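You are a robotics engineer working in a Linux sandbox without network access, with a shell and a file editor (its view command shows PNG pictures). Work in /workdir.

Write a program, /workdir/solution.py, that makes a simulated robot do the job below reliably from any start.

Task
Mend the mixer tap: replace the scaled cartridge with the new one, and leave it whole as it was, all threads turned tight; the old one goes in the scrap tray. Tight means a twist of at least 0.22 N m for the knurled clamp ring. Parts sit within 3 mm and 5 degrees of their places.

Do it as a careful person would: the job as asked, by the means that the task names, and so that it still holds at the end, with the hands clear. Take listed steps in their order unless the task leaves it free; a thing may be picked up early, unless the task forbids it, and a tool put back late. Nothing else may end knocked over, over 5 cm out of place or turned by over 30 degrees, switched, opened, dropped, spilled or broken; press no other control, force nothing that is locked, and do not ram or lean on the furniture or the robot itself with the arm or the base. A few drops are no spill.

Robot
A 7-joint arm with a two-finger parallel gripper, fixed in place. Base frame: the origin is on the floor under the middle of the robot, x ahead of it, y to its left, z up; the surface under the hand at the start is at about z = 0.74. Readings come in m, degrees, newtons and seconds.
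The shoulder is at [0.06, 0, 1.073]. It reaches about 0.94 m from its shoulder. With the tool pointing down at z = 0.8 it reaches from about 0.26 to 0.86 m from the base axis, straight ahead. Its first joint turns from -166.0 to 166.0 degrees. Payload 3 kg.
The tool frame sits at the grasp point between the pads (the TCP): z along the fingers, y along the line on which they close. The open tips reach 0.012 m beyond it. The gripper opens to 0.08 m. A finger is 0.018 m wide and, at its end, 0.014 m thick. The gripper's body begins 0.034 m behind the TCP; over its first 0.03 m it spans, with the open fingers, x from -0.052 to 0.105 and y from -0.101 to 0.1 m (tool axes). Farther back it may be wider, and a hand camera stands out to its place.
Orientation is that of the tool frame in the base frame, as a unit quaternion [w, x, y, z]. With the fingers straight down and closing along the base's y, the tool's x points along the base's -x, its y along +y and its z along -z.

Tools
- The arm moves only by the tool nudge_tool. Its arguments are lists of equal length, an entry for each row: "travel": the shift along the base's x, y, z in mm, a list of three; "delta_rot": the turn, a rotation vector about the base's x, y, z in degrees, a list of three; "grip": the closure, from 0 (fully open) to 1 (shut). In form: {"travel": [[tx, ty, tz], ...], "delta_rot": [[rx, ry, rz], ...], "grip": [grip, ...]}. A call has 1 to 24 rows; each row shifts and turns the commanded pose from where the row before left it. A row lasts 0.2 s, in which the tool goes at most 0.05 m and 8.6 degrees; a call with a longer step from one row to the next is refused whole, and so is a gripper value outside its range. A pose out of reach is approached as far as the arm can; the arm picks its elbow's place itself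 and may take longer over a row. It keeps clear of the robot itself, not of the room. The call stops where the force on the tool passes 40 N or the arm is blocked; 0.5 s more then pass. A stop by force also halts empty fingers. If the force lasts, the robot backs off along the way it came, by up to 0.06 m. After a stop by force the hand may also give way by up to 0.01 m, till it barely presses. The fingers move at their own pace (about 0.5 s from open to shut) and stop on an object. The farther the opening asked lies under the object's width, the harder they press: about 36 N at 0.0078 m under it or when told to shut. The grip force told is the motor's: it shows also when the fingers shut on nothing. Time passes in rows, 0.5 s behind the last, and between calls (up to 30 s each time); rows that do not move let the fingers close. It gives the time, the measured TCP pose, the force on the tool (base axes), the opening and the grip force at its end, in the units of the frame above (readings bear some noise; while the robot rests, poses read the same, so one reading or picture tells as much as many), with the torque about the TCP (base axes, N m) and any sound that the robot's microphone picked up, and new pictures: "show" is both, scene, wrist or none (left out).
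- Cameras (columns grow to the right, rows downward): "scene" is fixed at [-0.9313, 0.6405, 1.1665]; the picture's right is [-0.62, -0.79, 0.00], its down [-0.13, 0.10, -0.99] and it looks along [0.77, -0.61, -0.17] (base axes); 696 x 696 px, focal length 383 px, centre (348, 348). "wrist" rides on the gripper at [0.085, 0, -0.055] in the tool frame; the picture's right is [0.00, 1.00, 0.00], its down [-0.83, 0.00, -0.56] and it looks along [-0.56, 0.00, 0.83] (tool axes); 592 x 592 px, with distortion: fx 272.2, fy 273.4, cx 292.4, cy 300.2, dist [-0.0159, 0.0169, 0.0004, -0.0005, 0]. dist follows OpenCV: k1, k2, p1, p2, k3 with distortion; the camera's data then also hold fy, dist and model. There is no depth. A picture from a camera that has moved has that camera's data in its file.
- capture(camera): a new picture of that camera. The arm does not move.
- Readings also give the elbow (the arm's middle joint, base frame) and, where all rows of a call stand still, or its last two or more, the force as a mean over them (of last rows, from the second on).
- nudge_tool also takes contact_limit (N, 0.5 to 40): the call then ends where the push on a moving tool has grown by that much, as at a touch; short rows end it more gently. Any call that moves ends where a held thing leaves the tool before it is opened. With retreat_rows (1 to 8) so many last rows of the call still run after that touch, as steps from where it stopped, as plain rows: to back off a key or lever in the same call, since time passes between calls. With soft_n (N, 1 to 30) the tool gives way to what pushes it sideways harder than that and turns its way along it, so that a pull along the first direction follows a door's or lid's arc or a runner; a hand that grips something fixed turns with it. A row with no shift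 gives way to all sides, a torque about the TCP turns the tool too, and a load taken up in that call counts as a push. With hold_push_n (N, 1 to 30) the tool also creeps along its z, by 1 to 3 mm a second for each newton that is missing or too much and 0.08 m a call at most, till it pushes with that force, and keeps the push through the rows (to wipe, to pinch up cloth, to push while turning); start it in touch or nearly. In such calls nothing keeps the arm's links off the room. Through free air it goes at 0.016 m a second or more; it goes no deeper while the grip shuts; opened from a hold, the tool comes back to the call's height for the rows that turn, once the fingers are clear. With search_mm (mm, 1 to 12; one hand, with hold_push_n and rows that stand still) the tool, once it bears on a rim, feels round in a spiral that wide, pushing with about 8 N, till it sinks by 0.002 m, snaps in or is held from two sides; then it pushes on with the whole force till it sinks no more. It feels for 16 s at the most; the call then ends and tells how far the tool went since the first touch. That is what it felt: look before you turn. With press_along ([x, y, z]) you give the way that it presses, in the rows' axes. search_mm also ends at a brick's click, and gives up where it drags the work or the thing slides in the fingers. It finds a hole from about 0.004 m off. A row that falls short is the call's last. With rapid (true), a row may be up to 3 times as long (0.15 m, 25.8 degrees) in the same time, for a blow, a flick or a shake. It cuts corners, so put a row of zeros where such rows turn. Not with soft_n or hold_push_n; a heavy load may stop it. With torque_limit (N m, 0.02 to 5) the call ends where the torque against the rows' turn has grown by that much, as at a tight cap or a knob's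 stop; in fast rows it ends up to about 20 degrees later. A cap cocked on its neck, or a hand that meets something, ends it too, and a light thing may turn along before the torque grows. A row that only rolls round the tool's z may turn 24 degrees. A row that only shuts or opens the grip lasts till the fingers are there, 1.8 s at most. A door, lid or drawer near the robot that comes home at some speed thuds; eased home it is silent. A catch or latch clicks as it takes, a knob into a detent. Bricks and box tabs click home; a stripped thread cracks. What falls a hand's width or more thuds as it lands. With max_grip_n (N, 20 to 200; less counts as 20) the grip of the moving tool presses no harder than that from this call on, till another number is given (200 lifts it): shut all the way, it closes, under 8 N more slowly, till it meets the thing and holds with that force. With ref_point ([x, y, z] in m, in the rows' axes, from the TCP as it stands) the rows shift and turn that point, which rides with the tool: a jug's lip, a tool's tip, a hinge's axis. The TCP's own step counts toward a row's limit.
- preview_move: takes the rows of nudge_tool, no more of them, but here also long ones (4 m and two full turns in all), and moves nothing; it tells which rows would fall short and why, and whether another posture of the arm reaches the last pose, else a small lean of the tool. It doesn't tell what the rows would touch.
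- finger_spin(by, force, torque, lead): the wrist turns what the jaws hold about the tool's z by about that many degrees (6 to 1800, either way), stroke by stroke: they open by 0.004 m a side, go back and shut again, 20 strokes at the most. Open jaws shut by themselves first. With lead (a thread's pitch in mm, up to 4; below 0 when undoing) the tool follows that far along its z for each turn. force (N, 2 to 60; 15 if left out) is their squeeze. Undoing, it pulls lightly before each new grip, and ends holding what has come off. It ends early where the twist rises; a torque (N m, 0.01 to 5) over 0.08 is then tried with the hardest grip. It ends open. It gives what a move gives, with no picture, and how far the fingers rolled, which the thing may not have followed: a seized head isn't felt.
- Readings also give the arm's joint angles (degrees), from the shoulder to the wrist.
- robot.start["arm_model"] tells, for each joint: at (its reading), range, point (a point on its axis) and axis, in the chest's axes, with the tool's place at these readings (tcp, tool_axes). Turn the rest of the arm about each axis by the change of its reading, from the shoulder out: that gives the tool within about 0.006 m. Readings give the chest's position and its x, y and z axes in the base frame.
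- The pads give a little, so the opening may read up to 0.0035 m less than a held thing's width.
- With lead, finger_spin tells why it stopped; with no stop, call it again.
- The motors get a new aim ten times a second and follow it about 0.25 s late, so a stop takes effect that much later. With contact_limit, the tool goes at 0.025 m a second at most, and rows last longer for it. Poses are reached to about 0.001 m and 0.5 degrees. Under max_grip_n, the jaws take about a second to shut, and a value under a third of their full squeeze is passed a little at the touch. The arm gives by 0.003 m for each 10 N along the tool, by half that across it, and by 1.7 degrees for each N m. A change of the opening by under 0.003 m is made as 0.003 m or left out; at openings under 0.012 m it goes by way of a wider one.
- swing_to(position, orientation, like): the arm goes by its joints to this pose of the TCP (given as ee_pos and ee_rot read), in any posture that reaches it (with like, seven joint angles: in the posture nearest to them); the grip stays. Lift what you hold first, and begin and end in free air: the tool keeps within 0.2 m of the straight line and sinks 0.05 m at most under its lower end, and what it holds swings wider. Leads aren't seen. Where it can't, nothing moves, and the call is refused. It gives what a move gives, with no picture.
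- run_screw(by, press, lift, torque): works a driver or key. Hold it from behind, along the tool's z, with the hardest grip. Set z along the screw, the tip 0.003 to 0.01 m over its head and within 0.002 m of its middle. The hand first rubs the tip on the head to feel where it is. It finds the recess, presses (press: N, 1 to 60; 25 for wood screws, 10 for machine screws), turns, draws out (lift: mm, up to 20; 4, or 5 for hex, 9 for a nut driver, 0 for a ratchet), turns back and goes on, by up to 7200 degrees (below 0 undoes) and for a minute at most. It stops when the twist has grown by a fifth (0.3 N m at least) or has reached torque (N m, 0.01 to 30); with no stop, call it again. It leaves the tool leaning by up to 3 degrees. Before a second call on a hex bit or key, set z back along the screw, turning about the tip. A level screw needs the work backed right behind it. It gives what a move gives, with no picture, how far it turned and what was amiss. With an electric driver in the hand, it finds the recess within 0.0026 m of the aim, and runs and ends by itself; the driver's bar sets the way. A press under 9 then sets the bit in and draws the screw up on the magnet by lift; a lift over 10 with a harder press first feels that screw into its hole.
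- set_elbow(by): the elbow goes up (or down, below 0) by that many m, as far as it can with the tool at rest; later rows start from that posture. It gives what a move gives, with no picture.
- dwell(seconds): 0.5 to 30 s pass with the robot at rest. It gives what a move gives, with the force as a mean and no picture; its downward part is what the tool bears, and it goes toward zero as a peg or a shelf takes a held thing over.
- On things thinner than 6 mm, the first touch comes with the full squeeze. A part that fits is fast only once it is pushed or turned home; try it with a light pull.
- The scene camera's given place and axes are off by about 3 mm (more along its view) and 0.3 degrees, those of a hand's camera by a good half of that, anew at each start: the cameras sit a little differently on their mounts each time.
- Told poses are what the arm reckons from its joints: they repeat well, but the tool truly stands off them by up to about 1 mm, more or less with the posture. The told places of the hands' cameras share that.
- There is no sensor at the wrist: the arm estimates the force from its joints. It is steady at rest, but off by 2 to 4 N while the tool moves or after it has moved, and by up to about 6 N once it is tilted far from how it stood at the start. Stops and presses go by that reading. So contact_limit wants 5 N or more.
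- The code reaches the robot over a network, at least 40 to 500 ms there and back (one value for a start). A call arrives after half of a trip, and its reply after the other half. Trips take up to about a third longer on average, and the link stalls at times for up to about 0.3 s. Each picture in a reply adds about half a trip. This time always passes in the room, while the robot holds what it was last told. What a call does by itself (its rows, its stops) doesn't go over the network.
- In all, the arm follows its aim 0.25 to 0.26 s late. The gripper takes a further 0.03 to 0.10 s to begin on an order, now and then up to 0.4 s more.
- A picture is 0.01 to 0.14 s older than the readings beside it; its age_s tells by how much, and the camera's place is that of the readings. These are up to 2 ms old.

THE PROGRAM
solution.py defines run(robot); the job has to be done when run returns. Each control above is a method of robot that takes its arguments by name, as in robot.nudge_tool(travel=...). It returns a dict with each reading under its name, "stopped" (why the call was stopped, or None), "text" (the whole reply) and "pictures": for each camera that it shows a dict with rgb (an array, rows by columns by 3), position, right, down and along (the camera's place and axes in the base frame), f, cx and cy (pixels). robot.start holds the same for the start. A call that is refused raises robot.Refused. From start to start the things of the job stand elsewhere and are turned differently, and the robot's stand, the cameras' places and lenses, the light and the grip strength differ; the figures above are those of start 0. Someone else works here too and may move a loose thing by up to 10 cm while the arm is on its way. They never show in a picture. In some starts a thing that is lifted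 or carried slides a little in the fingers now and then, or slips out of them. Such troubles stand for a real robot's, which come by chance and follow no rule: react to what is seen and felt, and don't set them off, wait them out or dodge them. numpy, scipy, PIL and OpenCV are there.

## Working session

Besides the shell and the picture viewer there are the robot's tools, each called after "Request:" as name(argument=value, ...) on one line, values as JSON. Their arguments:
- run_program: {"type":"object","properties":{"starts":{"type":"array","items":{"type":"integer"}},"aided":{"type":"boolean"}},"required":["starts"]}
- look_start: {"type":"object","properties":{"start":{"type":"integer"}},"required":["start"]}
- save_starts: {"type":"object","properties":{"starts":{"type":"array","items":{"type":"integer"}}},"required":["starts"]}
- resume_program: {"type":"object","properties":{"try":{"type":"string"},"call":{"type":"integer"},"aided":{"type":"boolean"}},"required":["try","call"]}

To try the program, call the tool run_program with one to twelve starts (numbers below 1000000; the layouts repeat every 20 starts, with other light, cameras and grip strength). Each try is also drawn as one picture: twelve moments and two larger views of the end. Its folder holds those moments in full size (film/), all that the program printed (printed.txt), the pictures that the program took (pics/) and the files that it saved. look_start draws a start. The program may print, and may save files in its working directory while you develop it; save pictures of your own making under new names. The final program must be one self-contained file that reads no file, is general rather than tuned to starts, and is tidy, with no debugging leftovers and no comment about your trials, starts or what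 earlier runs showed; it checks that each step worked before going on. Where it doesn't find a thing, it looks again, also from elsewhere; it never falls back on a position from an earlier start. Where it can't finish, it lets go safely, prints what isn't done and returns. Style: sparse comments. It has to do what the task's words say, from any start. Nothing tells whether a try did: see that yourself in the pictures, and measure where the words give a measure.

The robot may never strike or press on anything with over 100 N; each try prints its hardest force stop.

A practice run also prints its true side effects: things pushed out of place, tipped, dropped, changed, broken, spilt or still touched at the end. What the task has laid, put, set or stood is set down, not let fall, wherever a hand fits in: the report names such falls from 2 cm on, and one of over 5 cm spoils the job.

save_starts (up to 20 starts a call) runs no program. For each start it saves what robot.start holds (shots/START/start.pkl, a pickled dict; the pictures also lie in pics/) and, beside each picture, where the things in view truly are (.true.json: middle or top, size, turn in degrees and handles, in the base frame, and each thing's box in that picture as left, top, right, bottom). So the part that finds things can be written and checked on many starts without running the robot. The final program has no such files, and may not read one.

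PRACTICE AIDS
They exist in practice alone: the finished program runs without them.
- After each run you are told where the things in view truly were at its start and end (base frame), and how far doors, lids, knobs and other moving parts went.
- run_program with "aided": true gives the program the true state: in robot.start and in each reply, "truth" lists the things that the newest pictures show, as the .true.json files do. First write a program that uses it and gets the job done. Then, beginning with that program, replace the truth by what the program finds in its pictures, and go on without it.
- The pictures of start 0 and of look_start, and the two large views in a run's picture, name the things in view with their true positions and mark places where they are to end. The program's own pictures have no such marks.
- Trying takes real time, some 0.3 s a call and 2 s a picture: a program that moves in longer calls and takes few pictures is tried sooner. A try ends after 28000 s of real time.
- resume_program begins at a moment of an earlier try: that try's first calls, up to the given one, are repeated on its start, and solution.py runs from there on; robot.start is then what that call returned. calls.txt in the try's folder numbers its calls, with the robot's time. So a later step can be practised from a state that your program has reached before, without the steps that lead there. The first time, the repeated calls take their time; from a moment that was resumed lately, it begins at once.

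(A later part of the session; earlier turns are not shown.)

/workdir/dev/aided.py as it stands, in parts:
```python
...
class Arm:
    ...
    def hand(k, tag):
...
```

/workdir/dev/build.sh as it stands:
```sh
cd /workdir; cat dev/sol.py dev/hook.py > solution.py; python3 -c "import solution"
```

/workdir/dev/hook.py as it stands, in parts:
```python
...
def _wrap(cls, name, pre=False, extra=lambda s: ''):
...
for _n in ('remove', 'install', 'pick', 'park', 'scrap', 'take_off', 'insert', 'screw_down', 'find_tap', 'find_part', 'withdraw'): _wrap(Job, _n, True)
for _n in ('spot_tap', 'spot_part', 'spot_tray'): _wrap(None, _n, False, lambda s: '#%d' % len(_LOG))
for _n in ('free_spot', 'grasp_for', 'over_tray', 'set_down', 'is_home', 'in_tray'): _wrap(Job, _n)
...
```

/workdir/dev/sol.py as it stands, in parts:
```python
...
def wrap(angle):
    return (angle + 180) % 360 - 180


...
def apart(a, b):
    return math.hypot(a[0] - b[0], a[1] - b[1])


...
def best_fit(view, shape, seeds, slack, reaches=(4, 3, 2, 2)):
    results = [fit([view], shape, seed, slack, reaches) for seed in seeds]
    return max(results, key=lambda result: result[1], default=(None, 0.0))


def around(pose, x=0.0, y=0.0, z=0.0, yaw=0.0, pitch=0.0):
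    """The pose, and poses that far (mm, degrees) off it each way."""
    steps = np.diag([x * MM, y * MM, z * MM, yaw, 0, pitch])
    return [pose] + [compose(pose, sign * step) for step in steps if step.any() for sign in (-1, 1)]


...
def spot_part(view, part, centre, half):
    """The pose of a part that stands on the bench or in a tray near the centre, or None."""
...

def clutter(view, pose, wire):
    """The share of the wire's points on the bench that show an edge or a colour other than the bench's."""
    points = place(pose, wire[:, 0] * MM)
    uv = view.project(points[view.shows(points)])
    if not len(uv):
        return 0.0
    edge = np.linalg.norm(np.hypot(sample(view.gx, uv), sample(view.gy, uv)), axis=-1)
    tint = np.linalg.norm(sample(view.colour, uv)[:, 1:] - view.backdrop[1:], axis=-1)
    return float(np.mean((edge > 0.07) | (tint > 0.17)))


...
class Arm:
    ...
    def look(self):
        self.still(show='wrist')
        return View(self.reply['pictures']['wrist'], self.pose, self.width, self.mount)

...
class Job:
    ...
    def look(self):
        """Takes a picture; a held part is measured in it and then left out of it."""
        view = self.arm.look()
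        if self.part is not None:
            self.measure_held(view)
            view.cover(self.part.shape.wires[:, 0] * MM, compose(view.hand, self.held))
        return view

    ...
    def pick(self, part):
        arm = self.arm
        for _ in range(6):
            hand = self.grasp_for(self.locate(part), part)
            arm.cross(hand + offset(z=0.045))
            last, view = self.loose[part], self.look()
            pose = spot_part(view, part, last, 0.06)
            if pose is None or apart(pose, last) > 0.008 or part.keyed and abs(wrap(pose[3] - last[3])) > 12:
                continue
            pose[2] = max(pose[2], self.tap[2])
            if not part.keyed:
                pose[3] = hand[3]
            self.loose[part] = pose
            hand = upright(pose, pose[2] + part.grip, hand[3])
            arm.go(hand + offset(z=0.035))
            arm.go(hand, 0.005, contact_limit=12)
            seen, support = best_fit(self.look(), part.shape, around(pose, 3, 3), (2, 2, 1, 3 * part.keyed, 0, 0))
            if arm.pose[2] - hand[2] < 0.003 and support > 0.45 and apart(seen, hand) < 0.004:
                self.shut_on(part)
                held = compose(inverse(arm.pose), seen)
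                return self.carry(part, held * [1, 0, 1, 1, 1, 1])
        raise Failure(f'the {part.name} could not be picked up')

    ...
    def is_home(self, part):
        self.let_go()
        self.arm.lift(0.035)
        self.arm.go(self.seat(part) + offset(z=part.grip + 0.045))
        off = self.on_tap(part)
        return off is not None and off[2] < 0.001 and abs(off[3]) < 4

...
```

Request:
run_program(starts=[20,21,22,24], aided=true)

```text
start 20: the program ran to its end; ended at 237 s after 150 calls; force stops 0; side effects: bt old was dropped, not set down; picture: runs/018_start20/film.png
truly, at the start (base frame, m): new cartridge middle [0.387, 0.384, 0.774], turned 45.0 degrees; mixer shroud middle [0.652, 0.32, 0.858], turned -45.0 degrees; mixer lever middle [0.627, 0.295, 0.883], turned -45.0 degrees; scrap tray top [0.807, 0.099, 0.744], turned -54.0 degrees; spare parts tray middle [0.479, 0.482, 0.745], turned -42.0 degrees
truly, at the end (base frame, m): new cartridge middle [0.387, 0.384, 0.774], turned 45.0 degrees; knurled clamp ring middle [0.399, 0.278, 0.75], turned 101.0 degrees; mixer shroud middle [0.451, 0.224, 0.749], turned -45.0 degrees; mixer lever middle [0.593, 0.088, 0.755], turned -105.0 degrees; scaled cartridge middle [0.711, 0.244, 0.759], turned -45.0 degrees; scrap tray top [0.807, 0.099, 0.744], turned -54.0 degrees; mixer tap body middle [0.633, 0.301, 0.794], turned -45.0 degrees; spare parts tray middle [0.479, 0.482, 0.745], turned -42.0 degrees; mixer tap leaflet middle [0.782, 0.511, 0.873], turned -61.0 degrees

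start 21: the program ran to its end; ended at 506 s after 287 calls; force stops 0; side effects: none; picture: runs/018_start21/film.png
truly, at the start (base frame, m): new cartridge middle [0.057, 0.608, 0.778], turned -30.0 degrees; mixer shroud middle [0.285, 0.687, 0.858], turned 0.0 degrees; mixer lever middle [0.285, 0.652, 0.883], turned 0.0 degrees; scrap tray top [0.506, 0.678, 0.744], turned -25.0 degrees
truly, at the end (base frame, m): mixer shroud middle [0.285, 0.687, 0.858], turned 0.0 degrees; mixer lever middle [0.285, 0.652, 0.883], turned 1.0 degrees; scaled cartridge middle [0.495, 0.657, 0.778], turned -34.0 degrees; scrap tray top [0.506, 0.678, 0.744], turned -25.0 degrees; mixer tap body middle [0.285, 0.66, 0.794], turned 0.0 degrees; mixer tap leaflet middle [0.248, 0.914, 0.873], turned 8.0 degrees; scrap tray middle [0.506, 0.678, 0.755], turned -25.0 degrees; spare parts tray middle [0.024, 0.606, 0.745], turned -11.0 degrees

start 22: the program ran to its end; ended at 539 s after 306 calls; force stops 0; side effects: none; picture: runs/018_start22/film.png
truly, at the start (base frame, m): new cartridge middle [0.434, 0.491, 0.778], turned -156.0 degrees; mixer shroud middle [0.617, 0.355, 0.858], turned -45.0 degrees; mixer lever middle [0.592, 0.33, 0.883], turned -45.0 degrees; scrap tray top [0.777, 0.141, 0.744], turned -14.0 degrees
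truly, at the end (base frame, m): mixer shroud middle [0.617, 0.355, 0.858], turned -42.0 degrees; mixer lever middle [0.592, 0.33, 0.883], turned -45.0 degrees; scaled cartridge middle [0.754, 0.134, 0.778], turned -79.0 degrees; scrap tray top [0.777, 0.141, 0.744], turned -14.0 degrees; mixer tap body middle [0.598, 0.336, 0.794], turned -45.0 degrees; mixer tap leaflet middle [0.746, 0.551, 0.873], turned -55.0 degrees; spare parts tray middle [0.406, 0.497, 0.745], turned -64.0 degrees; scrap tray middle [0.777, 0.141, 0.755], turned -14.0 degrees

start 24: the program ran to its end; ended at 502 s after 304 calls; force stops 0; side effects: none; picture: runs/018_start24/film.png
truly, at the start (base frame, m): new cartridge middle [0.025, 0.396, 0.774], turned 131.0 degrees; mixer shroud middle [0.335, 0.537, 0.858], turned 0.0 degrees; mixer lever middle [0.335, 0.502, 0.883], turned 0.0 degrees; scrap tray top [0.582, 0.482, 0.744], turned -28.0 degrees; spare parts tray middle [0.073, 0.506, 0.745], turned 17.0 degrees; mixer tap body middle [0.335, 0.51, 0.794], turned 0.0 degrees
truly, at the end (base frame, m): mixer shroud middle [0.335, 0.537, 0.858], turned 0.0 degrees; mixer lever middle [0.335, 0.502, 0.883], turned 0.0 degrees; scaled cartridge middle [0.565, 0.466, 0.778], turned -47.0 degrees; scrap tray top [0.582, 0.482, 0.744], turned -28.0 degrees; mixer tap body middle [0.335, 0.511, 0.794], turned 0.0 degrees; mixer tap leaflet middle [0.39, 0.749, 0.873], turned 6.0 degrees; scrap tray middle [0.582, 0.482, 0.755], turned -28.0 degrees; spare parts tray middle [0.073, 0.506, 0.745], turned 17.0 degrees
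```

```bash
cd /workdir; cut -c1-200 runs/018_start21/printed.txt; echo ======; tail -42 runs/018_start20/printed.txt | cut -c1-200
```

```text
   0.0 find_tap 
   0.9  spot_tap . 0.5000 -> None #1
   5.8  spot_tap . 0.5000 -> [286.5 687.4 740.0 y89.9 0.0 0.0] #2
   9.5  spot_tap . 0.6000 -> [286.4 687.0 740.0 y89.5 0.0 0.0] #3
  32.5 calibrate  -> None [285.5 686.2 740.7 y89.8 0.0 0.0] mount [-0.4 -1.3 2.1 y0.1 0.0 0.0]
  36.1 spot_tray [285.5 686.2 740.7 y89.8 0.0 0.0] 0.5000 -> [508.2 675.3 740.0 y65.3 0.0 0.0] #9
  36.1 find_part new cartridge
  40.8  spot_part new cartridge [0.13521833 0.44093938 1.10341619] 0.3300 -> [59.9 605.8 750.2 y59.7 0.0 0.0] #10
  40.8 remove lever
  44.2  free_spot lever -> [409.9 495.8 740.7 y149.8 0.0 0.0] 
  47.4  on_tap lever -> [0.0 0.2 0.2 y0.2 0.1 -0.1] sup 0.84 #12 tap [285.7 686.3 740.7 y89.8 0.0 0.0]
  47.4  take_off lever [0.0 0.2 0.2 y0.2 0.1 -0.1]
  51.9   shut_on lever -> None w 0.0432 gf 41.6
  53.5   ! None pop  [285.4 686.6 904.6 y89.8 0.1 0.1] [1.6, 0.9, -4.4]
  55.6   measure_held view -> None [-1.0 -0.3 -15.5 y-0.0 0.0 0.4]sup 0.78 #13 w 0.0432
  55.6  park [409.9 495.8 740.7 y149.8 0.0 0.0]
  62.4   measure_held view -> None [-0.7 0.4 -15.7 y0.0 -0.3 0.5]sup 0.81 #14 w 0.0432
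  67.1   press 4 8 -> None F [-2.2, -2.4, 2.7] [-189.7 -124.0 -0.1 y60.1 -0.4 -0.1]
  70.1   set_down [408.9 496.0 756.2 y149.8 0.2 0.3] 0.7407 -> [409.2 496.3 740.6 y149.9 0.1 -0.4] 
  71.1   spot_part lever [409.2 496.3 740.6 y149.9 0.1 -0.4] 0.0600 -> [409.6 496.1 740.7 y149.6 0.0 0.0] #15
  71.1 remove shroud
  77.2  free_spot shroud -> [160.1 496.7 740.7 y89.8 0.0 0.0] 
  82.8  on_tap shroud -> [-0.3 -0.0 0.5 y0.0 0.1 0.0] sup 0.72 #17 tap [285.7 686.0 740.7 y89.8 0.0 0.0]
  82.8  take_off shroud [-0.3 -0.0 0.5 y0.0 0.1 0.0]
  87.2   ! None pop  [285.9 686.8 864.0 y89.8 -0.0 -0.2] [1.9, 1.1, -1.0]
  87.2   shut_on shroud -> None w 0.0465 gf 42.0
  91.1   measure_held view -> None [-0.9 -0.3 -15.1 y-0.0 -0.0 -0.1]sup 0.74 #18 w 0.0465
  91.1  park [160.1 496.7 740.7 y89.8 0.0 0.0]
  96.0   measure_held view -> None [-0.7 -0.2 -15.6 y-0.0 -0.1 0.0]sup 0.81 #19 w 0.0465
 100.7   press 4 8 -> None F [0.4, -2.2, 4.4] [-189.5 124.2 -0.4 y-0.2 -0.1 0.1]
 103.6   set_down [159.9 497.7 755.8 y89.8 -0.1 0.1] 0.7407 -> [160.6 497.1 740.3 y89.6 -0.1 -0.1] 
 104.5   spot_part shroud [160.6 497.1 740.3 y89.6 -0.1 -0.1] 0.0600 -> [161.0 497.2 741.1 y0.0 0.0 0.0] #20
 104.5 remove clamp ring
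 109.8  free_spot clamp ring -> [284.8 476.0 740.7 y89.8 0.0 0.0] 
 113.9  on_tap clamp ring -> [0.1 0.2 0.0 y0.0 0.0 0.2] sup 0.76 #22 tap [285.4 686.0 740.7 y89.8 0.0 0.0]
 113.9  take_off clamp ring [0.1 0.2 0.0 y0.0 0.0 0.2]
 120.9   on_tap clamp ring -> [0.4 0.5 0.0 y0.0 -0.5 0.2] sup 0.73 #23 tap [285.5 686.3 740.7 y89.9 0.0 0.0]
 123.8   shut_on clamp ring -> None w 0.0406 gf 42.2
 129.1   twist 276 of 275 F [1.3, -2.3, 2.1] T 0.04
 134.2   on_tap clamp ring -> [0.4 0.5 1.4 y0.0 -0.6 0.1] sup 0.67 #24 tap [285.2 686.1 740.7 y89.9 0.0 0.0]
 137.0   shut_on clamp ring -> None w 0.0413 gf 41.3
 142.2   twist 263 of 263 F [0.0, -1.0, 0.3] T -0.13
 147.5   on_tap clamp ring -> [0.4 0.5 2.7 y0.0 -0.6 0.1] sup 0.69 #25 tap [285.2 686.1 740.7 y89.9 0.0 0.0]
 150.3   shut_on clamp ring -> None w 0.0413 gf 41.8
 155.5   twist 263 of 263 F [1.4, 3.8, -2.2] T -0.07
 163.2   on_tap clamp ring -> [0.4 0.5 3.8 y0.0 -0.6 0.1] sup 0.71 #26 tap [285.2 686.1 740.7 y89.9 0.0 0.0]
 166.1   shut_on clamp ring -> None w 0.0409 gf 42.1
 171.2   twist 263 of 263 F [-2.4, 1.2, 0.5] T -0.1
 178.8   on_tap clamp ring -> [0.4 0.6 5.0 y0.0 -0.6 0.1] sup 0.74 #27 tap [285.0 686.0 740.7 y89.9 0.0 0.0]
 181.7   shut_on clamp ring -> None w 0.0403 gf 41.8
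 186.8   twist 263 of 263 F [2.7, 2.8, 0.4] T -0.02
 192.0   measure_held view -> None [1.0 0.8 -22.3 y-0.0 -0.1 -1.9]sup 0.75 #28 w 0.0403
 192.0  park [284.8 476.0 740.7 y89.8 0.0 0.0]
 199.7   measure_held view -> None [0.3 -0.0 -22.2 y0.0 -0.0 -1.3]sup 0.79 #29 w 0.0403
 204.4   press 4 8 -> None F [-1.3, -0.6, 3.3] [-209.7 -1.3 -0.0 y0.3 -0.1 0.3]
 207.4   set_down [285.6 475.8 763.0 y89.8 -1.9 0.1] 0.7407 -> [285.9 476.4 740.6 y90.2 -0.3 -0.1] 
 208.3   spot_part clamp ring [285.9 476.4 740.6 y90.2 -0.3 -0.1] 0.0600 -> [286.0 475.9 740.9 y0.0 0.0 0.0] #30
 208.3 remove old cartridge
 214.4  on_tap old cartridge -> [-0.2 0.0 0.5 y0.6 -0.1 -0.1] sup 0.56 #31 tap [285.6 686.0 740.7 y89.8 0.0 0.0]
 214.4  take_off old cartridge [-0.2 0.0 0.5 y0.6 -0.1 -0.1]
 218.6   shut_on old cartridge -> None w 0.0238 gf 41.8
 222.5   measure_held view -> None [-0.9 -0.2 -50.7 y-0.2 0.1 0.7]sup 0.69 #32 w 0.0238
 222.5  scrap 
 222.5   over_tray  -> [496.0 657.0 795.0 y56.4 0.0 0.0] 
 226.1   measure_held view -> None [-0.2 -0.5 -50.8 y-1.2 0.0 0.9]sup 0.69 #33 w 0.0238
 226.1   spot_tray [508.2 675.3 740.0 y65.3 0.0 0.0] 0.2500 -> [507.1 674.4 740.0 y66.1 0.0 0.0] #33
 230.0   measure_held view -> None [-0.2 0.0 -50.7 y-0.1 0.1 0.8]sup 0.71 #34 w 0.0238
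 234.7   press 4 8 -> None F [-1.6, 0.3, 2.5] [-28.4 -210.1 3.6 y-33.5 0.5 0.9]
 237.3   set_down [496.0 657.0 795.0 y56.4 0.0 0.0] 0.7440 -> [495.5 656.9 744.3 y56.3 -0.9 0.5] 
 241.6   spot_tray [507.1 674.4 740.0 y66.1 0.0 0.0] 0.2500 -> [506.4 675.5 740.0 y64.2 0.0 0.0] #35
 241.6   in_tray [495.5 656.9 744.3 y56.3 -0.9 0.5] -> True 
 241.6  scrap  -> True 
 241.6 install new cartridge
 241.6  pick new cartridge
 246.3   spot_part new cartridge [59.9 605.8 750.2 y59.7 0.0 0.0] 0.1400 -> [57.7 607.8 748.5 y59.5 0.0 0.0] #36
 246.3   grasp_for view new cartridge -> [57.7 607.8 799.5 y59.5 0.0 0.0] 
 250.9   spot_part new cartridge [57.7 607.8 748.5 y59.5 0.0 0.0] 0.0600 -> [57.2 607.2 746.0 y60.1 0.0 0.0] #37
 257.1   shut_on new cartridge -> None w 0.0238 gf 42.2
 260.3   measure_held view -> None [0.5 0.1 -53.2 y0.3 0.7 1.0]sup 0.73 #39 w 0.0238
 260.3  insert  strict=True
 263.6   measure_held view -> None [-0.2 0.6 -53.3 y0.9 0.7 1.4]sup 0.74 #40 w 0.0238
 266.9   measure_held view -> None [0.2 0.3 -53.3 y0.8 0.8 1.5]sup 0.75 #41 w 0.0238
 270.2   measure_held view -> None [-0.1 0.8 -53.3 y0.8 1.0 1.5]sup 0.77 #42 w 0.0238
 273.6   measure_held view -> None [-0.5 0.5 -53.3 y0.7 0.9 1.7]sup 0.75 #43 w 0.0238
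 277.1   measure_held view -> None [-0.4 0.6 -53.3 y0.4 0.8 1.8]sup 0.77 #44 w 0.0238
 280.4   measure_held view -> None [-0.1 0.6 -53.4 y0.8 0.9 1.8]sup 0.76 #45 w 0.0238
 280.4   align True -> True miss [-0.1 -0.2 -0.5 y0.1 0.1 0.0]
 286.2   press 7 24 soft_n=5 -> None F [-1.7, -0.9, 6.7] [1.3 0.3 70.3 y0.1 0.1 -0.1]
 286.2  insert  -> True 
 290.2  press 12 16 soft_n=5 -> None F [-2.6, -3.4, 11.9] [1.6 0.2 70.2 y0.1 0.1 -0.3]
 292.9  press 2 10 soft_n=3 -> None F [-1.5, 1.0, 1.7] [1.0 0.3 70.1 y0.1 0.1 -0.1]
 297.4  on_tap new cartridge -> [-0.2 -0.0 0.4 y1.5 0.0 -0.1] sup 0.62 #46 tap [285.5 686.0 740.7 y89.8 0.0 0.0]
 297.4  is_home new cartridge -> True 
 297.4 install clamp ring
 297.4  pick clamp ring
 301.4   spot_part clamp ring [286.0 475.9 740.9 y0.0 0.0 0.0] 0.1400 -> [286.5 475.6 747.2 y0.0 0.0 0.0] #47
 301.4   grasp_for view clamp ring -> [286.5 475.6 768.2 y90.0 0.0 0.0] 
 305.6   spot_part clamp ring [286.5 475.6 747.2 y0.0 0.0 0.0] 0.0600 -> [286.1 476.0 741.0 y0.0 0.0 0.0] #48
 312.0   shut_on clamp ring -> None w 0.0403 gf 42.1
 315.5   measure_held view -> None [1.1 -0.2 -21.3 y0.3 -0.1 -0.5]sup 0.78 #50 w 0.0403
 315.5  insert  strict=True
 318.6   measure_held view -> None [0.7 -0.3 -21.3 y0.3 -0.4 -1.0]sup 0.80 #51 w 0.0403
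 322.4   measure_held view -> None [1.2 -0.1 -21.2 y0.3 -0.2 -1.2]sup 0.79 #52 w 0.0403
 325.7   measure_held view -> None [0.3 -0.4 -21.0 y0.3 -0.2 -0.8]sup 0.82 #53 w 0.0403
 329.0   measure_held view -> None [0.3 -0.4 -21.1 y0.3 -0.4 -0.5]sup 0.81 #54 w 0.0403
 329.0   align True -> True miss [0.2 -0.1 -0.3 y0.1 0.0 0.2]
 332.7   press 7 14 soft_n=5 -> None F [-0.2, -2.9, 6.0] [-0.3 -0.1 105.7 y0.0 0.1 0.4]
 332.7  insert  -> True 
 332.7  screw_down 
 338.1   on_tap clamp ring -> [0.0 0.1 4.1 y0.0 -0.1 -0.1] sup 0.66 #55 tap [285.7 685.0 740.7 y89.7 0.0 0.0]
 341.1   shut_on clamp ring -> None w 0.0406 gf 42.2
 345.9   twist -232 of -232 F [0.8, 6.7, 4.9] T 0.04
 351.7   on_tap clamp ring -> [0.0 -0.0 3.7 y0.0 -0.0 0.3] sup 0.66 #56 tap [285.8 686.9 740.7 y89.8 0.0 0.0]
 354.7   shut_on clamp ring -> None w 0.0413 gf 41.5
 359.5   twist -229 of -228 F [-1.3, -1.3, -2.8] T 0.01
 364.6   on_tap clamp ring -> [0.0 -0.0 2.9 y0.0 -0.0 0.2] sup 0.70 #57 tap [285.8 686.7 740.7 y89.7 0.0 0.0]
 367.4   shut_on clamp ring -> None w 0.0409 gf 41.7
 372.4   twist -229 of -228 F [-0.3, 2.8, -2.6] T -0.04
 377.5   on_tap clamp ring -> [0.3 0.2 1.0 y0.0 -0.2 0.3] sup 0.61 #58 tap [285.6 685.0 740.7 y89.6 0.0 0.0]
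 380.4   shut_on clamp ring -> None w 0.0413 gf 42.8
 385.4   twist -228 of -228 F [2.7, 9.9, -0.9] T 0.05
 391.4   on_tap clamp ring -> [0.1 0.2 0.0 y0.0 0.0 0.0] sup 0.65 #59 tap [285.8 684.9 740.7 y89.6 0.0 0.0]
 394.2   shut_on clamp ring -> None w 0.0413 gf 42.0
 398.5   ! stopped in row 18: the torque grew by the amount asked; the commanded  None  [285.0 685.8 862.7 y78.0 0.0 -0.0] [-1.2, 1.3, -0.3]
 398.5   twist -184 of -229 F [-1.2, 1.3, -0.3] T -0.05
 406.2   is_tight  -> True [0.46, 0.7, 0.87, 0.46, 0.36, 0.15, 0.14, -0.24]
 407.2   twist 1 of 2 F [0.8, 4.1, -2.5] T -0.71
 407.2  screw_down  -> True 
 413.4  on_tap clamp ring -> [0.3 -0.1 -0.1 y0.0 0.1 0.2] sup 0.83 #60 tap [285.6 685.9 740.7 y89.9 0.0 0.0]
 413.4  is_home clamp ring -> True 
 413.4 install shroud
 413.4  pick shroud
 417.6   spot_part shroud [161.0 497.2 741.1 y0.0 0.0 0.0] 0.1400 -> [160.9 497.6 740.8 y0.0 0.0 0.0] #61
 417.6   grasp_for view shroud -> [160.9 497.6 755.3 y90.0 0.0 0.0] 
 421.8   spot_part shroud [160.9 497.6 740.8 y0.0 0.0 0.0] 0.0600 -> [160.9 497.2 740.7 y0.0 0.0 0.0] #62
 428.2   shut_on shroud -> None w 0.0465 gf 41.8
 431.7   measure_held view -> None [0.7 -0.3 -14.5 y0.0 -0.8 -0.3]sup 0.79 #64 w 0.0465
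 431.7  insert  strict=True
 435.0   measure_held view -> None [0.6 -0.3 -14.3 y-0.0 -0.4 -0.1]sup 0.74 #65 w 0.0465
 438.9   measure_held view -> None [0.5 -0.4 -14.1 y-0.0 -0.4 -0.2]sup 0.76 #66 w 0.0465
 442.3   measure_held view -> None [0.7 -0.5 -14.2 y0.0 -0.3 -0.3]sup 0.74 #67 w 0.0465
 442.3   align True -> True miss [-0.0 -0.1 -0.2 y-0.1 0.1 0.1]
 446.1   press 7 14 soft_n=5 -> None F [0.3, -2.2, 6.9] [0.8 -0.4 109.1 y-0.1 -0.1 -0.3]
 446.1  insert  -> True 
 450.1  ! None snap  [285.2 686.0 861.6 y89.8 0.6 0.1] [0.1, -2.1, 25.5]
 450.1  press 26 16 soft_n=5 -> None F [0.1, -2.1, 25.5] [0.8 0.0 106.7 y-0.1 -0.3 -0.9]
 453.0  press 2 10 soft_n=3 -> None F [-0.4, -1.4, 3.9] [0.7 0.1 106.7 y0.0 -0.2 -0.5]
 457.8  on_tap shroud -> [-0.1 -0.0 0.1 y0.0 0.0 -0.0] sup 0.75 #68 tap [285.6 685.9 740.7 y89.9 0.0 0.0]
 457.8  is_home shroud -> True 
 457.8 install lever
 457.8  pick lever
 461.6   spot_part lever [409.6 496.1 740.7 y149.6 0.0 0.0] 0.1400 -> [409.0 496.5 741.2 y150.9 0.0 0.0] #69
 461.6   grasp_for view lever -> [409.0 496.5 756.2 y150.9 0.0 0.0] 
 467.3   spot_part lever [409.0 496.5 741.2 y150.9 0.0 0.0] 0.0600 -> [409.1 496.2 740.4 y149.6 0.0 0.0] #70
 473.4   shut_on lever -> None w 0.0432 gf 41.8
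 477.0   measure_held view -> None [-0.4 0.6 -15.0 y-0.7 -0.0 0.5]sup 0.81 #72 w 0.0432
 477.0  insert  strict=True
 480.5   measure_held view -> None [-0.3 -0.1 -15.2 y-1.3 0.0 0.4]sup 0.66 #73 w 0.0432
 483.8   measure_held view -> None [-0.3 -0.4 -15.2 y-1.3 0.0 0.2]sup 0.66 #74 w 0.0432
 487.1   measure_held view -> None [-0.3 -0.0 -14.9 y-0.7 0.1 0.3]sup 0.74 #75 w 0.0432
 487.1   align True -> True miss [-0.1 -0.2 0.2 y0.1 -0.2 0.3]
 491.0   press 7 14 soft_n=5 -> None F [1.6, -3.4, 5.8] [0.4 0.0 129.2 y0.4 0.2 0.0]
 491.0  insert  -> True 
 494.9  ! None snap  [285.3 686.5 883.8 y91.0 0.7 -0.1] [0.8, -3.4, 26.6]
 494.9  press 28 16 soft_n=5 -> None F [0.8, -3.4, 26.6] [0.4 0.2 128.2 y0.4 0.0 -0.5]
 497.7  press 2 10 soft_n=3 -> None F [2.9, 3.0, 0.8] [0.3 0.2 128.2 y0.4 0.0 -0.1]
 502.4  on_tap lever -> [0.2 0.2 0.0 y0.7 0.0 -0.0] sup 0.83 #76 tap [285.4 686.0 740.7 y89.9 0.0 0.0]
 502.4  is_home lever -> True 
The tap is mended.
 502.4 withdraw 
END t=506 pics=76
                                                                                                                                                                                                        
======
 144.6   twist 262 of 262 F [-2.3, 1.4, 4.1] T 0.02
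 151.6   on_tap clamp ring -> [0.5 0.6 5.1 y0.0 -0.6 0.1] sup 0.71 #26 tap [652.4 319.2 740.2 y45.1 0.0 0.0]
 153.9   shut_on clamp ring -> None w 0.0409 gf 27.9
 158.9   twist 262 of 262 F [-0.8, 1.3, -0.3] T -0.21
 163.2   measure_held view -> None [0.3 1.3 -21.9 y-0.0 1.3 -1.6]sup 0.68 #27 w 0.0409
 163.2  park [397.7 276.8 740.2 y105.0 0.0 0.0]
 168.3   measure_held view -> None [0.9 -0.5 -22.3 y-0.0 0.6 -2.5]sup 0.75 #28 w 0.0409
 172.5   press 4 8 -> None F [2.4, 0.9, 3.7] [-207.6 150.4 -0.6 y59.9 0.8 -1.1]
 174.7   set_down [398.4 277.3 762.2 y105.0 -1.2 -1.6] 0.7402 -> [399.3 278.4 739.6 y104.9 1.4 -0.2] 
 175.4   spot_part clamp ring [399.3 278.4 739.6 y104.9 1.4 -0.2] 0.0600 -> [399.3 277.4 740.2 y0.0 0.0 0.0] #29
 175.4 remove old cartridge
 181.2  on_tap old cartridge -> [-0.1 -0.2 0.8 y1.3 0.0 -0.0] sup 0.56 #30 tap [652.1 319.4 740.2 y45.0 0.0 0.0]
 181.2  take_off old cartridge [-0.1 -0.2 0.8 y1.3 0.0 -0.0]
 184.8   shut_on old cartridge -> None w 0.0239 gf 27.6
 188.1   measure_held view -> None [-0.5 -0.2 -52.4 y-0.2 0.4 0.6]sup 0.66 #31 w 0.0239
 188.1  scrap 
 188.1   over_tray  -> [785.3 95.1 795.0 y7.5 0.0 0.0] 
 190.1   ! stopped in row 7: the held thing left the tool; the commanded pose is  thud  [754.1 148.7 927.4 y16.6 0.2 -0.1] [0.5, 0.2, 2.0]
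 190.1  scrap raised Lost() w 0.0
 194.8  on_tap old cartridge -> None sup 0.25 #32 tap [651.9 319.2 740.2 y45.0 0.0 0.0]
 194.8  find_part old cartridge
 198.8   spot_part old cartridge [0.37232351 0.25175575 1.10573725] 0.3300 -> [452.0 227.9 743.5 y12.1 0.0 0.0] #33
 201.5  spot_part old cartridge [452.0 227.9 743.5 y12.1 0.0 0.0] 0.1400 -> [402.8 273.6 725.6 y-5.2 0.0 0.0] #34
 203.8  spot_part old cartridge [402.8 273.6 725.6 y-5.2 0.0 0.0] 0.1400 -> None #35
 203.8  find_part old cartridge
 206.4   spot_part old cartridge [0.37271999 0.25175484 1.10573986] 0.3300 -> [398.6 274.2 735.1 y-0.3 0.0 0.0] #36
 209.0  spot_part old cartridge [398.6 274.2 735.1 y-0.3 0.0 0.0] 0.1400 -> None #37
 209.0  find_part old cartridge
 211.6   spot_part old cartridge [0.37162591 0.25195663 1.10533554] 0.3300 -> None #38
 215.2   spot_part old cartridge [0.55752129 0.01265566 1.1060391 ] 0.3300 -> None #39
 218.7   spot_part old cartridge [0.32972195 0.13835288 1.10443722] 0.3300 -> [396.1 269.3 730.8 y0.6 0.0 0.0] #40
 221.8  spot_part old cartridge [396.1 269.3 730.8 y0.6 0.0 0.0] 0.1400 -> None #41
 221.8  find_part old cartridge
 224.1   spot_part old cartridge [0.37281817 0.25165463 1.10624129] 0.3300 -> None #42
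 227.8   spot_part old cartridge [0.55712255 0.01155642 1.10563833] 0.3300 -> None #43
 231.2   spot_part old cartridge [0.32972272 0.13875662 1.10503828] 0.3300 -> [396.1 269.1 730.6 y-0.7 0.0 0.0] #44
 234.3  spot_part old cartridge [396.1 269.1 730.6 y-0.7 0.0 0.0] 0.1400 -> None #45
 234.3 remove raised Failure('the old cartridge could not be located') w 0.08
Stopped: the old cartridge could not be located. Not done: remove the old cartridge; fit the new cartridge; fit the clamp ring; fit the shroud; fit the lever.
 234.3 withdraw 
END t=237 pics=45
                                                                                                                                                                                                        
```

View /workdir/runs/018_start20/film.png

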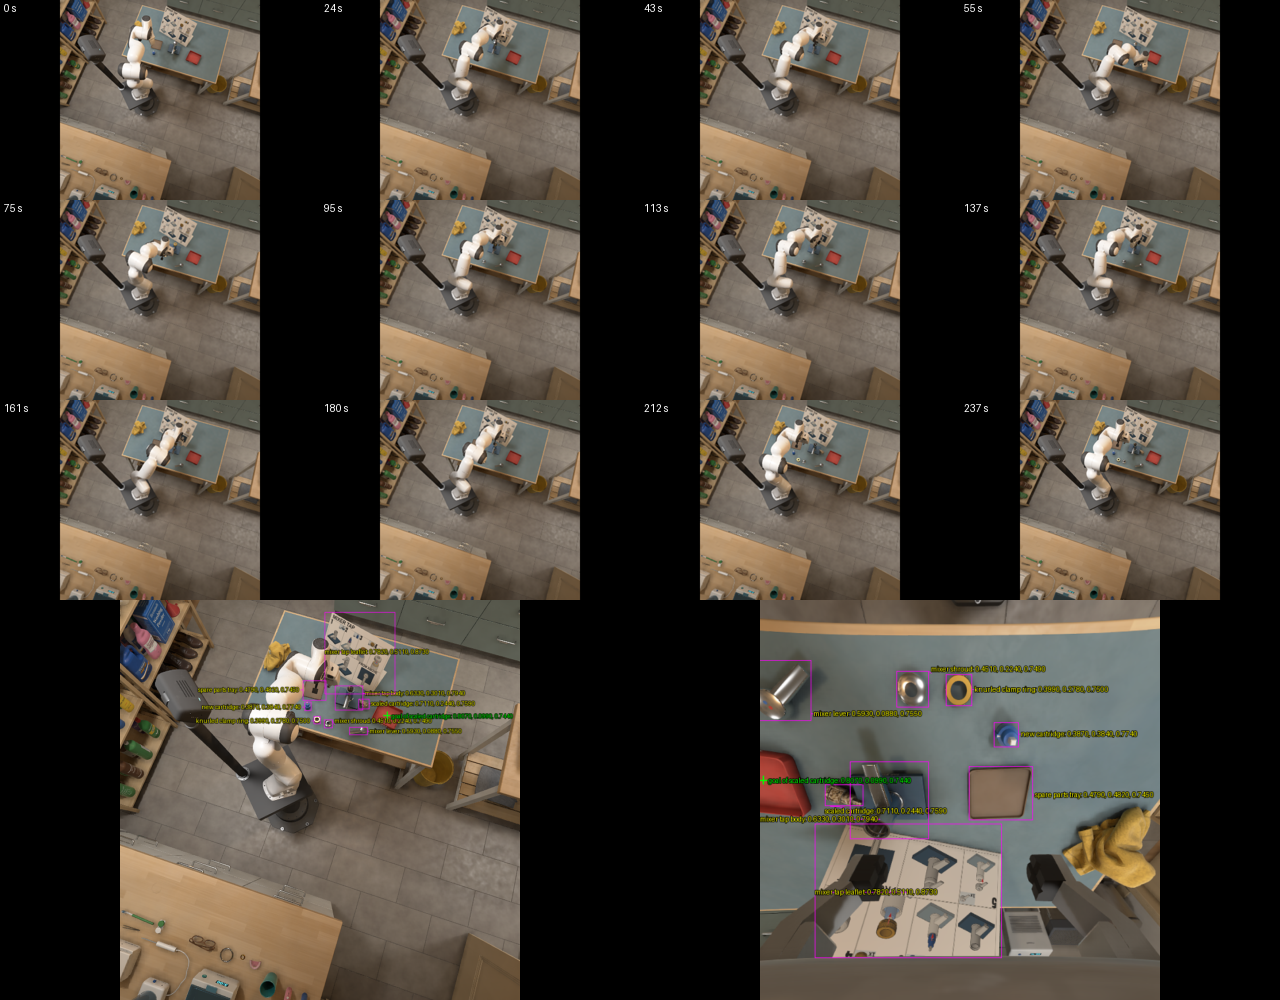

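```bash
cd /workdir; cat > dev/brief.sh <<'E'
for r in "$@"; do echo "== $r"; grep -h "!\|raised\|is_tight\|is_home.*False\|-> None #\|align\|Stopped\|mended\|END\|Trace\|Error\|search_mm\|insert  -> False" /workdir/runs/$r/printed.txt | grep -v "None pop\|spot_tap" | cut -c1-170; done
E
sh dev/brief.sh 018_start22 018_start24; grep -h "spot_part\|grasp_for\|free_spot\|shut_on new" runs/018_start22/printed.txt runs/018_start24/printed.txt | cut -c1-170; ls runs/018_start20/pics | tail -16; tail -32 runs/018_start20/calls.txt | head -12 | cut -c1-200
```

```text
== 018_start22
 257.0   spot_part new cartridge [434.0 490.4 746.9 y-64.9 0.0 0.0] 0.0600 -> None #38
 309.1   align True -> True miss [0.2 -0.2 0.0 y-0.1 -0.2 -0.1]
 357.5   align True -> True miss [0.2 0.2 -0.0 y0.0 -0.1 0.2]
 427.3   ! stopped in row 17: the torque grew by the amount asked; the commanded  None  [616.1 355.6 861.6 y37.6 0.3 -0.4] [-0.9, -1.1, -0.9]
 435.0   is_tight  -> True [0.67, 0.82, 0.48, 0.43, 0.36, 0.21, -0.02, 0.69]
 475.7   align True -> True miss [0.3 0.2 0.2 y-0.1 0.2 0.1]
 483.5  ! None snap  [617.1 356.7 860.9 y45.0 0.5 -0.5] [-2.7, -2.0, 26.1]
 520.8   align True -> True miss [0.3 0.1 0.1 y360.1 -0.1 0.1]
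 528.5  ! None snap  [616.6 356.6 883.9 y45.5 0.2 -0.9] [-2.2, -2.6, 28.0]
The tap is mended.
END t=539 pics=82
== 018_start24
 260.7   align True -> True miss [-0.2 -0.1 0.5 y-359.7 -0.2 0.1]
 307.1   align True -> True miss [0.2 0.1 -0.2 y-0.1 0.0 -0.1]
 352.1   ! stopped in row 19: the torque grew by the amount asked; the commanded  None  [336.1 535.9 862.8 y28.1 0.1 0.0] [-1.2, 0.6, 0.4]
 359.4   is_tight  -> False [0.07, -0.03, 0.17, 0.13, 0.02, -0.01, -0.12, 0.04]
 379.8   is_tight  -> False [0.06, -0.06, 0.06, 0.03, -0.04, 0.08, -0.06, -0.15]
 390.9   ! stopped in row 11: the torque grew by the amount asked; the commanded  None  [336.6 535.9 861.5 y121.8 -0.2 -0.0] [-1.5, 0.8, -0.2]
 398.1   is_tight  -> True [0.61, 0.51, 0.38, 0.23, 0.35, 0.02, 0.26, 0.56]
 433.1   align True -> True miss [0.0 -0.1 -0.4 y0.2 0.3 -0.1]
 440.6  ! None snap  [336.5 536.6 861.0 y90.2 0.6 0.0] [-2.6, -2.9, 24.0]
 484.5   align True -> True miss [-0.6 0.2 0.1 y-0.0 -0.1 -0.4]
 492.1  ! None snap  [336.4 537.7 882.7 y90.6 1.2 -0.1] [-2.8, -4.9, 24.9]
The tap is mended.
END t=502 pics=76
  36.4  spot_part new cartridge [0.33626688 0.28650468 1.10386498] 0.3300 -> [434.5 490.0 743.4 y2.1 0.0 0.0] #9
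  39.8  free_spot lever -> [588.5 114.7 740.4 y-14.9 0.0 0.0] 
  65.1   spot_part lever [589.8 114.7 740.6 y-14.9 0.2 -0.3] 0.0600 -> [589.6 114.7 740.5 y345.1 0.0 0.0] #14
  71.1  free_spot shroud -> [393.7 308.8 740.4 y45.1 0.0 0.0] 
  97.1   spot_part shroud [393.9 309.2 740.5 y45.0 0.1 -0.1] 0.0600 -> [393.7 308.9 740.5 y0.0 0.0 0.0] #19
 102.4  free_spot clamp ring -> [482.5 220.2 740.4 y45.2 0.0 0.0] 
 201.8   spot_part clamp ring [484.3 219.9 740.4 y45.0 0.1 -0.2] 0.0600 -> [484.4 219.4 740.7 y0.0 0.0 0.0] #29
 238.6   spot_part new cartridge [434.5 490.0 743.4 y2.1 0.0 0.0] 0.1400 -> [434.3 489.8 746.5 y-65.1 0.0 0.0] #35
 238.6   grasp_for view new cartridge -> [434.3 489.8 797.5 y-45.1 0.0 0.0] 
 244.7   spot_part new cartridge [434.3 489.8 746.5 y-65.1 0.0 0.0] 0.0600 -> [433.1 491.4 741.3 y69.6 0.0 0.0] #36
 251.1   spot_part new cartridge [434.3 489.8 746.5 y-65.1 0.0 0.0] 0.1400 -> [434.0 490.4 746.9 y-64.9 0.0 0.0] #37
 251.1   grasp_for view new cartridge -> [434.0 490.4 797.9 y-44.9 0.0 0.0] 
 257.0   spot_part new cartridge [434.0 490.4 746.9 y-64.9 0.0 0.0] 0.0600 -> None #38
 263.4   spot_part new cartridge [434.0 490.4 746.9 y-64.9 0.0 0.0] 0.1400 -> [434.4 490.4 747.3 y-65.2 0.0 0.0] #39
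 263.4   grasp_for view new cartridge -> [434.4 490.4 798.3 y-45.2 0.0 0.0] 
 269.4   spot_part new cartridge [434.4 490.4 747.3 y-65.2 0.0 0.0] 0.0600 -> [432.7 491.1 741.0 y70.4 0.0 0.0] #40
 275.8   spot_part new cartridge [434.4 490.4 747.3 y-65.2 0.0 0.0] 0.1400 -> [434.4 490.2 746.8 y-65.1 0.0 0.0] #41
 275.8   grasp_for view new cartridge -> [434.4 490.2 797.8 y-45.1 0.0 0.0] 
 281.8   spot_part new cartridge [434.4 490.2 746.8 y-65.1 0.0 0.0] 0.0600 -> [433.3 490.8 745.3 y-65.5 0.0 0.0] #42
 288.0   shut_on new cartridge -> None w 0.0235 gf 32.1
 330.4   spot_part clamp ring [484.4 219.4 740.7 y0.0 0.0 0.0] 0.1400 -> [484.3 219.4 743.1 y0.0 0.0 0.0] #51
 330.4   grasp_for view clamp ring -> [484.3 219.4 764.1 y50.0 0.0 0.0] 
 334.7   spot_part clamp ring [484.3 219.4 743.1 y0.0 0.0 0.0] 0.0600 -> [484.2 219.5 740.7 y0.0 0.0 0.0] #52
 445.2   spot_part shroud [393.7 308.9 740.5 y0.0 0.0 0.0] 0.1400 -> [394.3 309.2 739.0 y0.0 0.0 0.0] #65
 445.2   grasp_for view shroud -> [394.3 309.2 753.5 y40.0 0.0 0.0] 
 449.3   spot_part shroud [394.3 309.2 739.0 y0.0 0.0 0.0] 0.0600 -> [393.9 309.3 740.5 y0.0 0.0 0.0] #66
 495.4   spot_part lever [589.6 114.7 740.5 y345.1 0.0 0.0] 0.1400 -> [590.2 114.4 740.0 y345.3 0.0 0.0] #75
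 495.4   grasp_for view lever -> [590.2 114.4 755.0 y345.3 0.0 0.0] 
 500.8   spot_part lever [590.2 114.4 740.0 y345.3 0.0 0.0] 0.0600 -> [589.4 114.5 740.5 y345.1 0.0 0.0] #76
  36.0  spot_part new cartridge [0.18616743 0.29154242 1.10401082] 0.3300 -> [26.4 394.5 742.3 y-135.4 0.0 0.0] #9
  39.2  free_spot lever -> [186.8 376.2 740.3 y90.1 0.0 0.0] 
  62.8   spot_part lever [186.4 376.4 740.2 y90.1 0.2 -0.3] 0.0600 -> [186.6 376.4 740.0 y90.1 0.0 0.0] #14
  68.2  free_spot shroud -> [436.4 326.2 740.3 y90.0 0.0 0.0] 
  94.0   spot_part shroud [436.5 326.0 739.5 y89.6 -0.1 -0.0] 0.0600 -> [436.0 325.8 740.2 y0.0 0.0 0.0] #19
  99.0  free_spot clamp ring -> [312.0 326.4 740.3 y90.0 0.0 0.0] 
 196.8   spot_part clamp ring [313.1 328.2 739.6 y89.8 -0.2 -0.1] 0.0600 -> [312.9 328.0 739.5 y0.0 0.0 0.0] #29
 233.1   spot_part new cartridge [26.4 394.5 742.3 y-135.4 0.0 0.0] 0.1400 -> [25.8 395.2 742.8 y-139.1 0.0 0.0] #35
 233.1   grasp_for view new cartridge -> [25.8 395.2 793.8 y-139.1 0.0 0.0] 
 239.9   spot_part new cartridge [25.8 395.2 742.8 y-139.1 0.0 0.0] 0.0600 -> [26.0 395.3 739.6 y-138.4 0.0 0.0] #36
 246.1   shut_on new cartridge -> None w 0.0238 gf 31.0
 280.6   spot_part clamp ring [312.9 328.0 739.5 y0.0 0.0 0.0] 0.1400 -> [312.9 327.6 745.9 y0.0 0.0 0.0] #43
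 280.6   grasp_for view clamp ring -> [312.9 327.6 766.9 y90.0 0.0 0.0] 
 284.6   spot_part clamp ring [312.9 327.6 745.9 y0.0 0.0 0.0] 0.0600 -> [312.8 327.7 740.0 y0.0 0.0 0.0] #44
 406.7   spot_part shroud [436.0 325.8 740.2 y0.0 0.0 0.0] 0.1400 -> [436.0 326.4 739.8 y0.0 0.0 0.0] #57
 406.7   grasp_for view shroud -> [436.0 326.4 754.3 y90.0 0.0 0.0] 
 410.7   spot_part shroud [436.0 326.4 739.8 y0.0 0.0 0.0] 0.0600 -> [436.2 325.7 740.0 y0.0 0.0 0.0] #58
 451.2   spot_part lever [186.6 376.4 740.0 y90.1 0.0 0.0] 0.1400 -> [186.6 376.9 740.2 y90.1 0.0 0.0] #66
 451.2   grasp_for view lever -> [186.6 376.9 755.2 y90.1 0.0 0.0] 
 455.5   spot_part lever [186.6 376.9 740.2 y90.1 0.0 0.0] 0.0600 -> [186.6 376.4 740.1 y90.1 0.0 0.0] #67
161_wrist.json
161_wrist.png
164_wrist.json
164_wrist.png
166_wrist.json
166_wrist.png
168_wrist.json
168_wrist.png
171_wrist.json
171_wrist.png
173_wrist.json
173_wrist.png
175_wrist.json
175_wrist.png
177_wrist.json
177_wrist.png
119 193.1 s nudge_tool
120 194.0 s nudge_tool
121 194.8 s nudge_tool
122 195.8 s nudge_tool
123 198.0 s nudge_tool
124 198.8 s nudge_tool
125 200.7 s nudge_tool
126 201.5 s nudge_tool
127 203.1 s nudge_tool
128 203.8 s nudge_tool
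129 205.6 s nudge_tool
130 206.4 s nudge_tool
```

```bash
cd /workdir; python3 - <<'E'
s=open('dev/sol.py').read()
s=s.replace('''def clutter(view''','''def refit(view, part, pose):
    """The pose of a part that is still about where it was, or None."""
    seeds = around(pose, 3, 3, 4, 5 * part.keyed)
    pose, support = best_fit(view, part.shape, seeds, (3, 3, 3, 4 * part.keyed, 0, 0))
    return pose if support > 0.52 else None


def clutter(view''')
s=s.replace('''            last, view = self.loose[part], self.look()
            pose = spot_part(view, part, last, 0.06)
            if pose is None or apart(pose, last) > 0.008 or part.keyed and abs(wrap(pose[3] - last[3])) > 12:
                continue
''','''            pose = refit(self.look(), part, self.loose[part])
            if pose is None:
                continue
''')
s=s.replace('''            seen, support = best_fit(self.look(), part.shape, around(pose, 3, 3), (2, 2, 1, 3 * part.keyed, 0, 0))
            if arm.pose[2] - hand[2] < 0.003 and support > 0.45 and apart(seen, hand) < 0.004:
''','''            seen = refit(self.look(), part, pose)
            if arm.pose[2] - hand[2] < 0.003 and seen is not None and apart(seen, hand) < 0.004:
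''')
open('dev/sol.py','w').write(s)
h=open('dev/hook.py').read()
h=h.replace("('spot_tap', 'spot_part', 'spot_tray'): _wrap(None, _n, False, lambda s: '#%d' % len(_LOG))","('spot_tap', 'spot_part', 'spot_tray', 'refit'): _wrap(None, _n, False, _sup)")
open('dev/hook.py','w').write(h)
E
sed -i 's/-> None #/-> None sup/; s/\\|align//' dev/brief.sh; sh dev/build.sh
```

```text
(no output)
```

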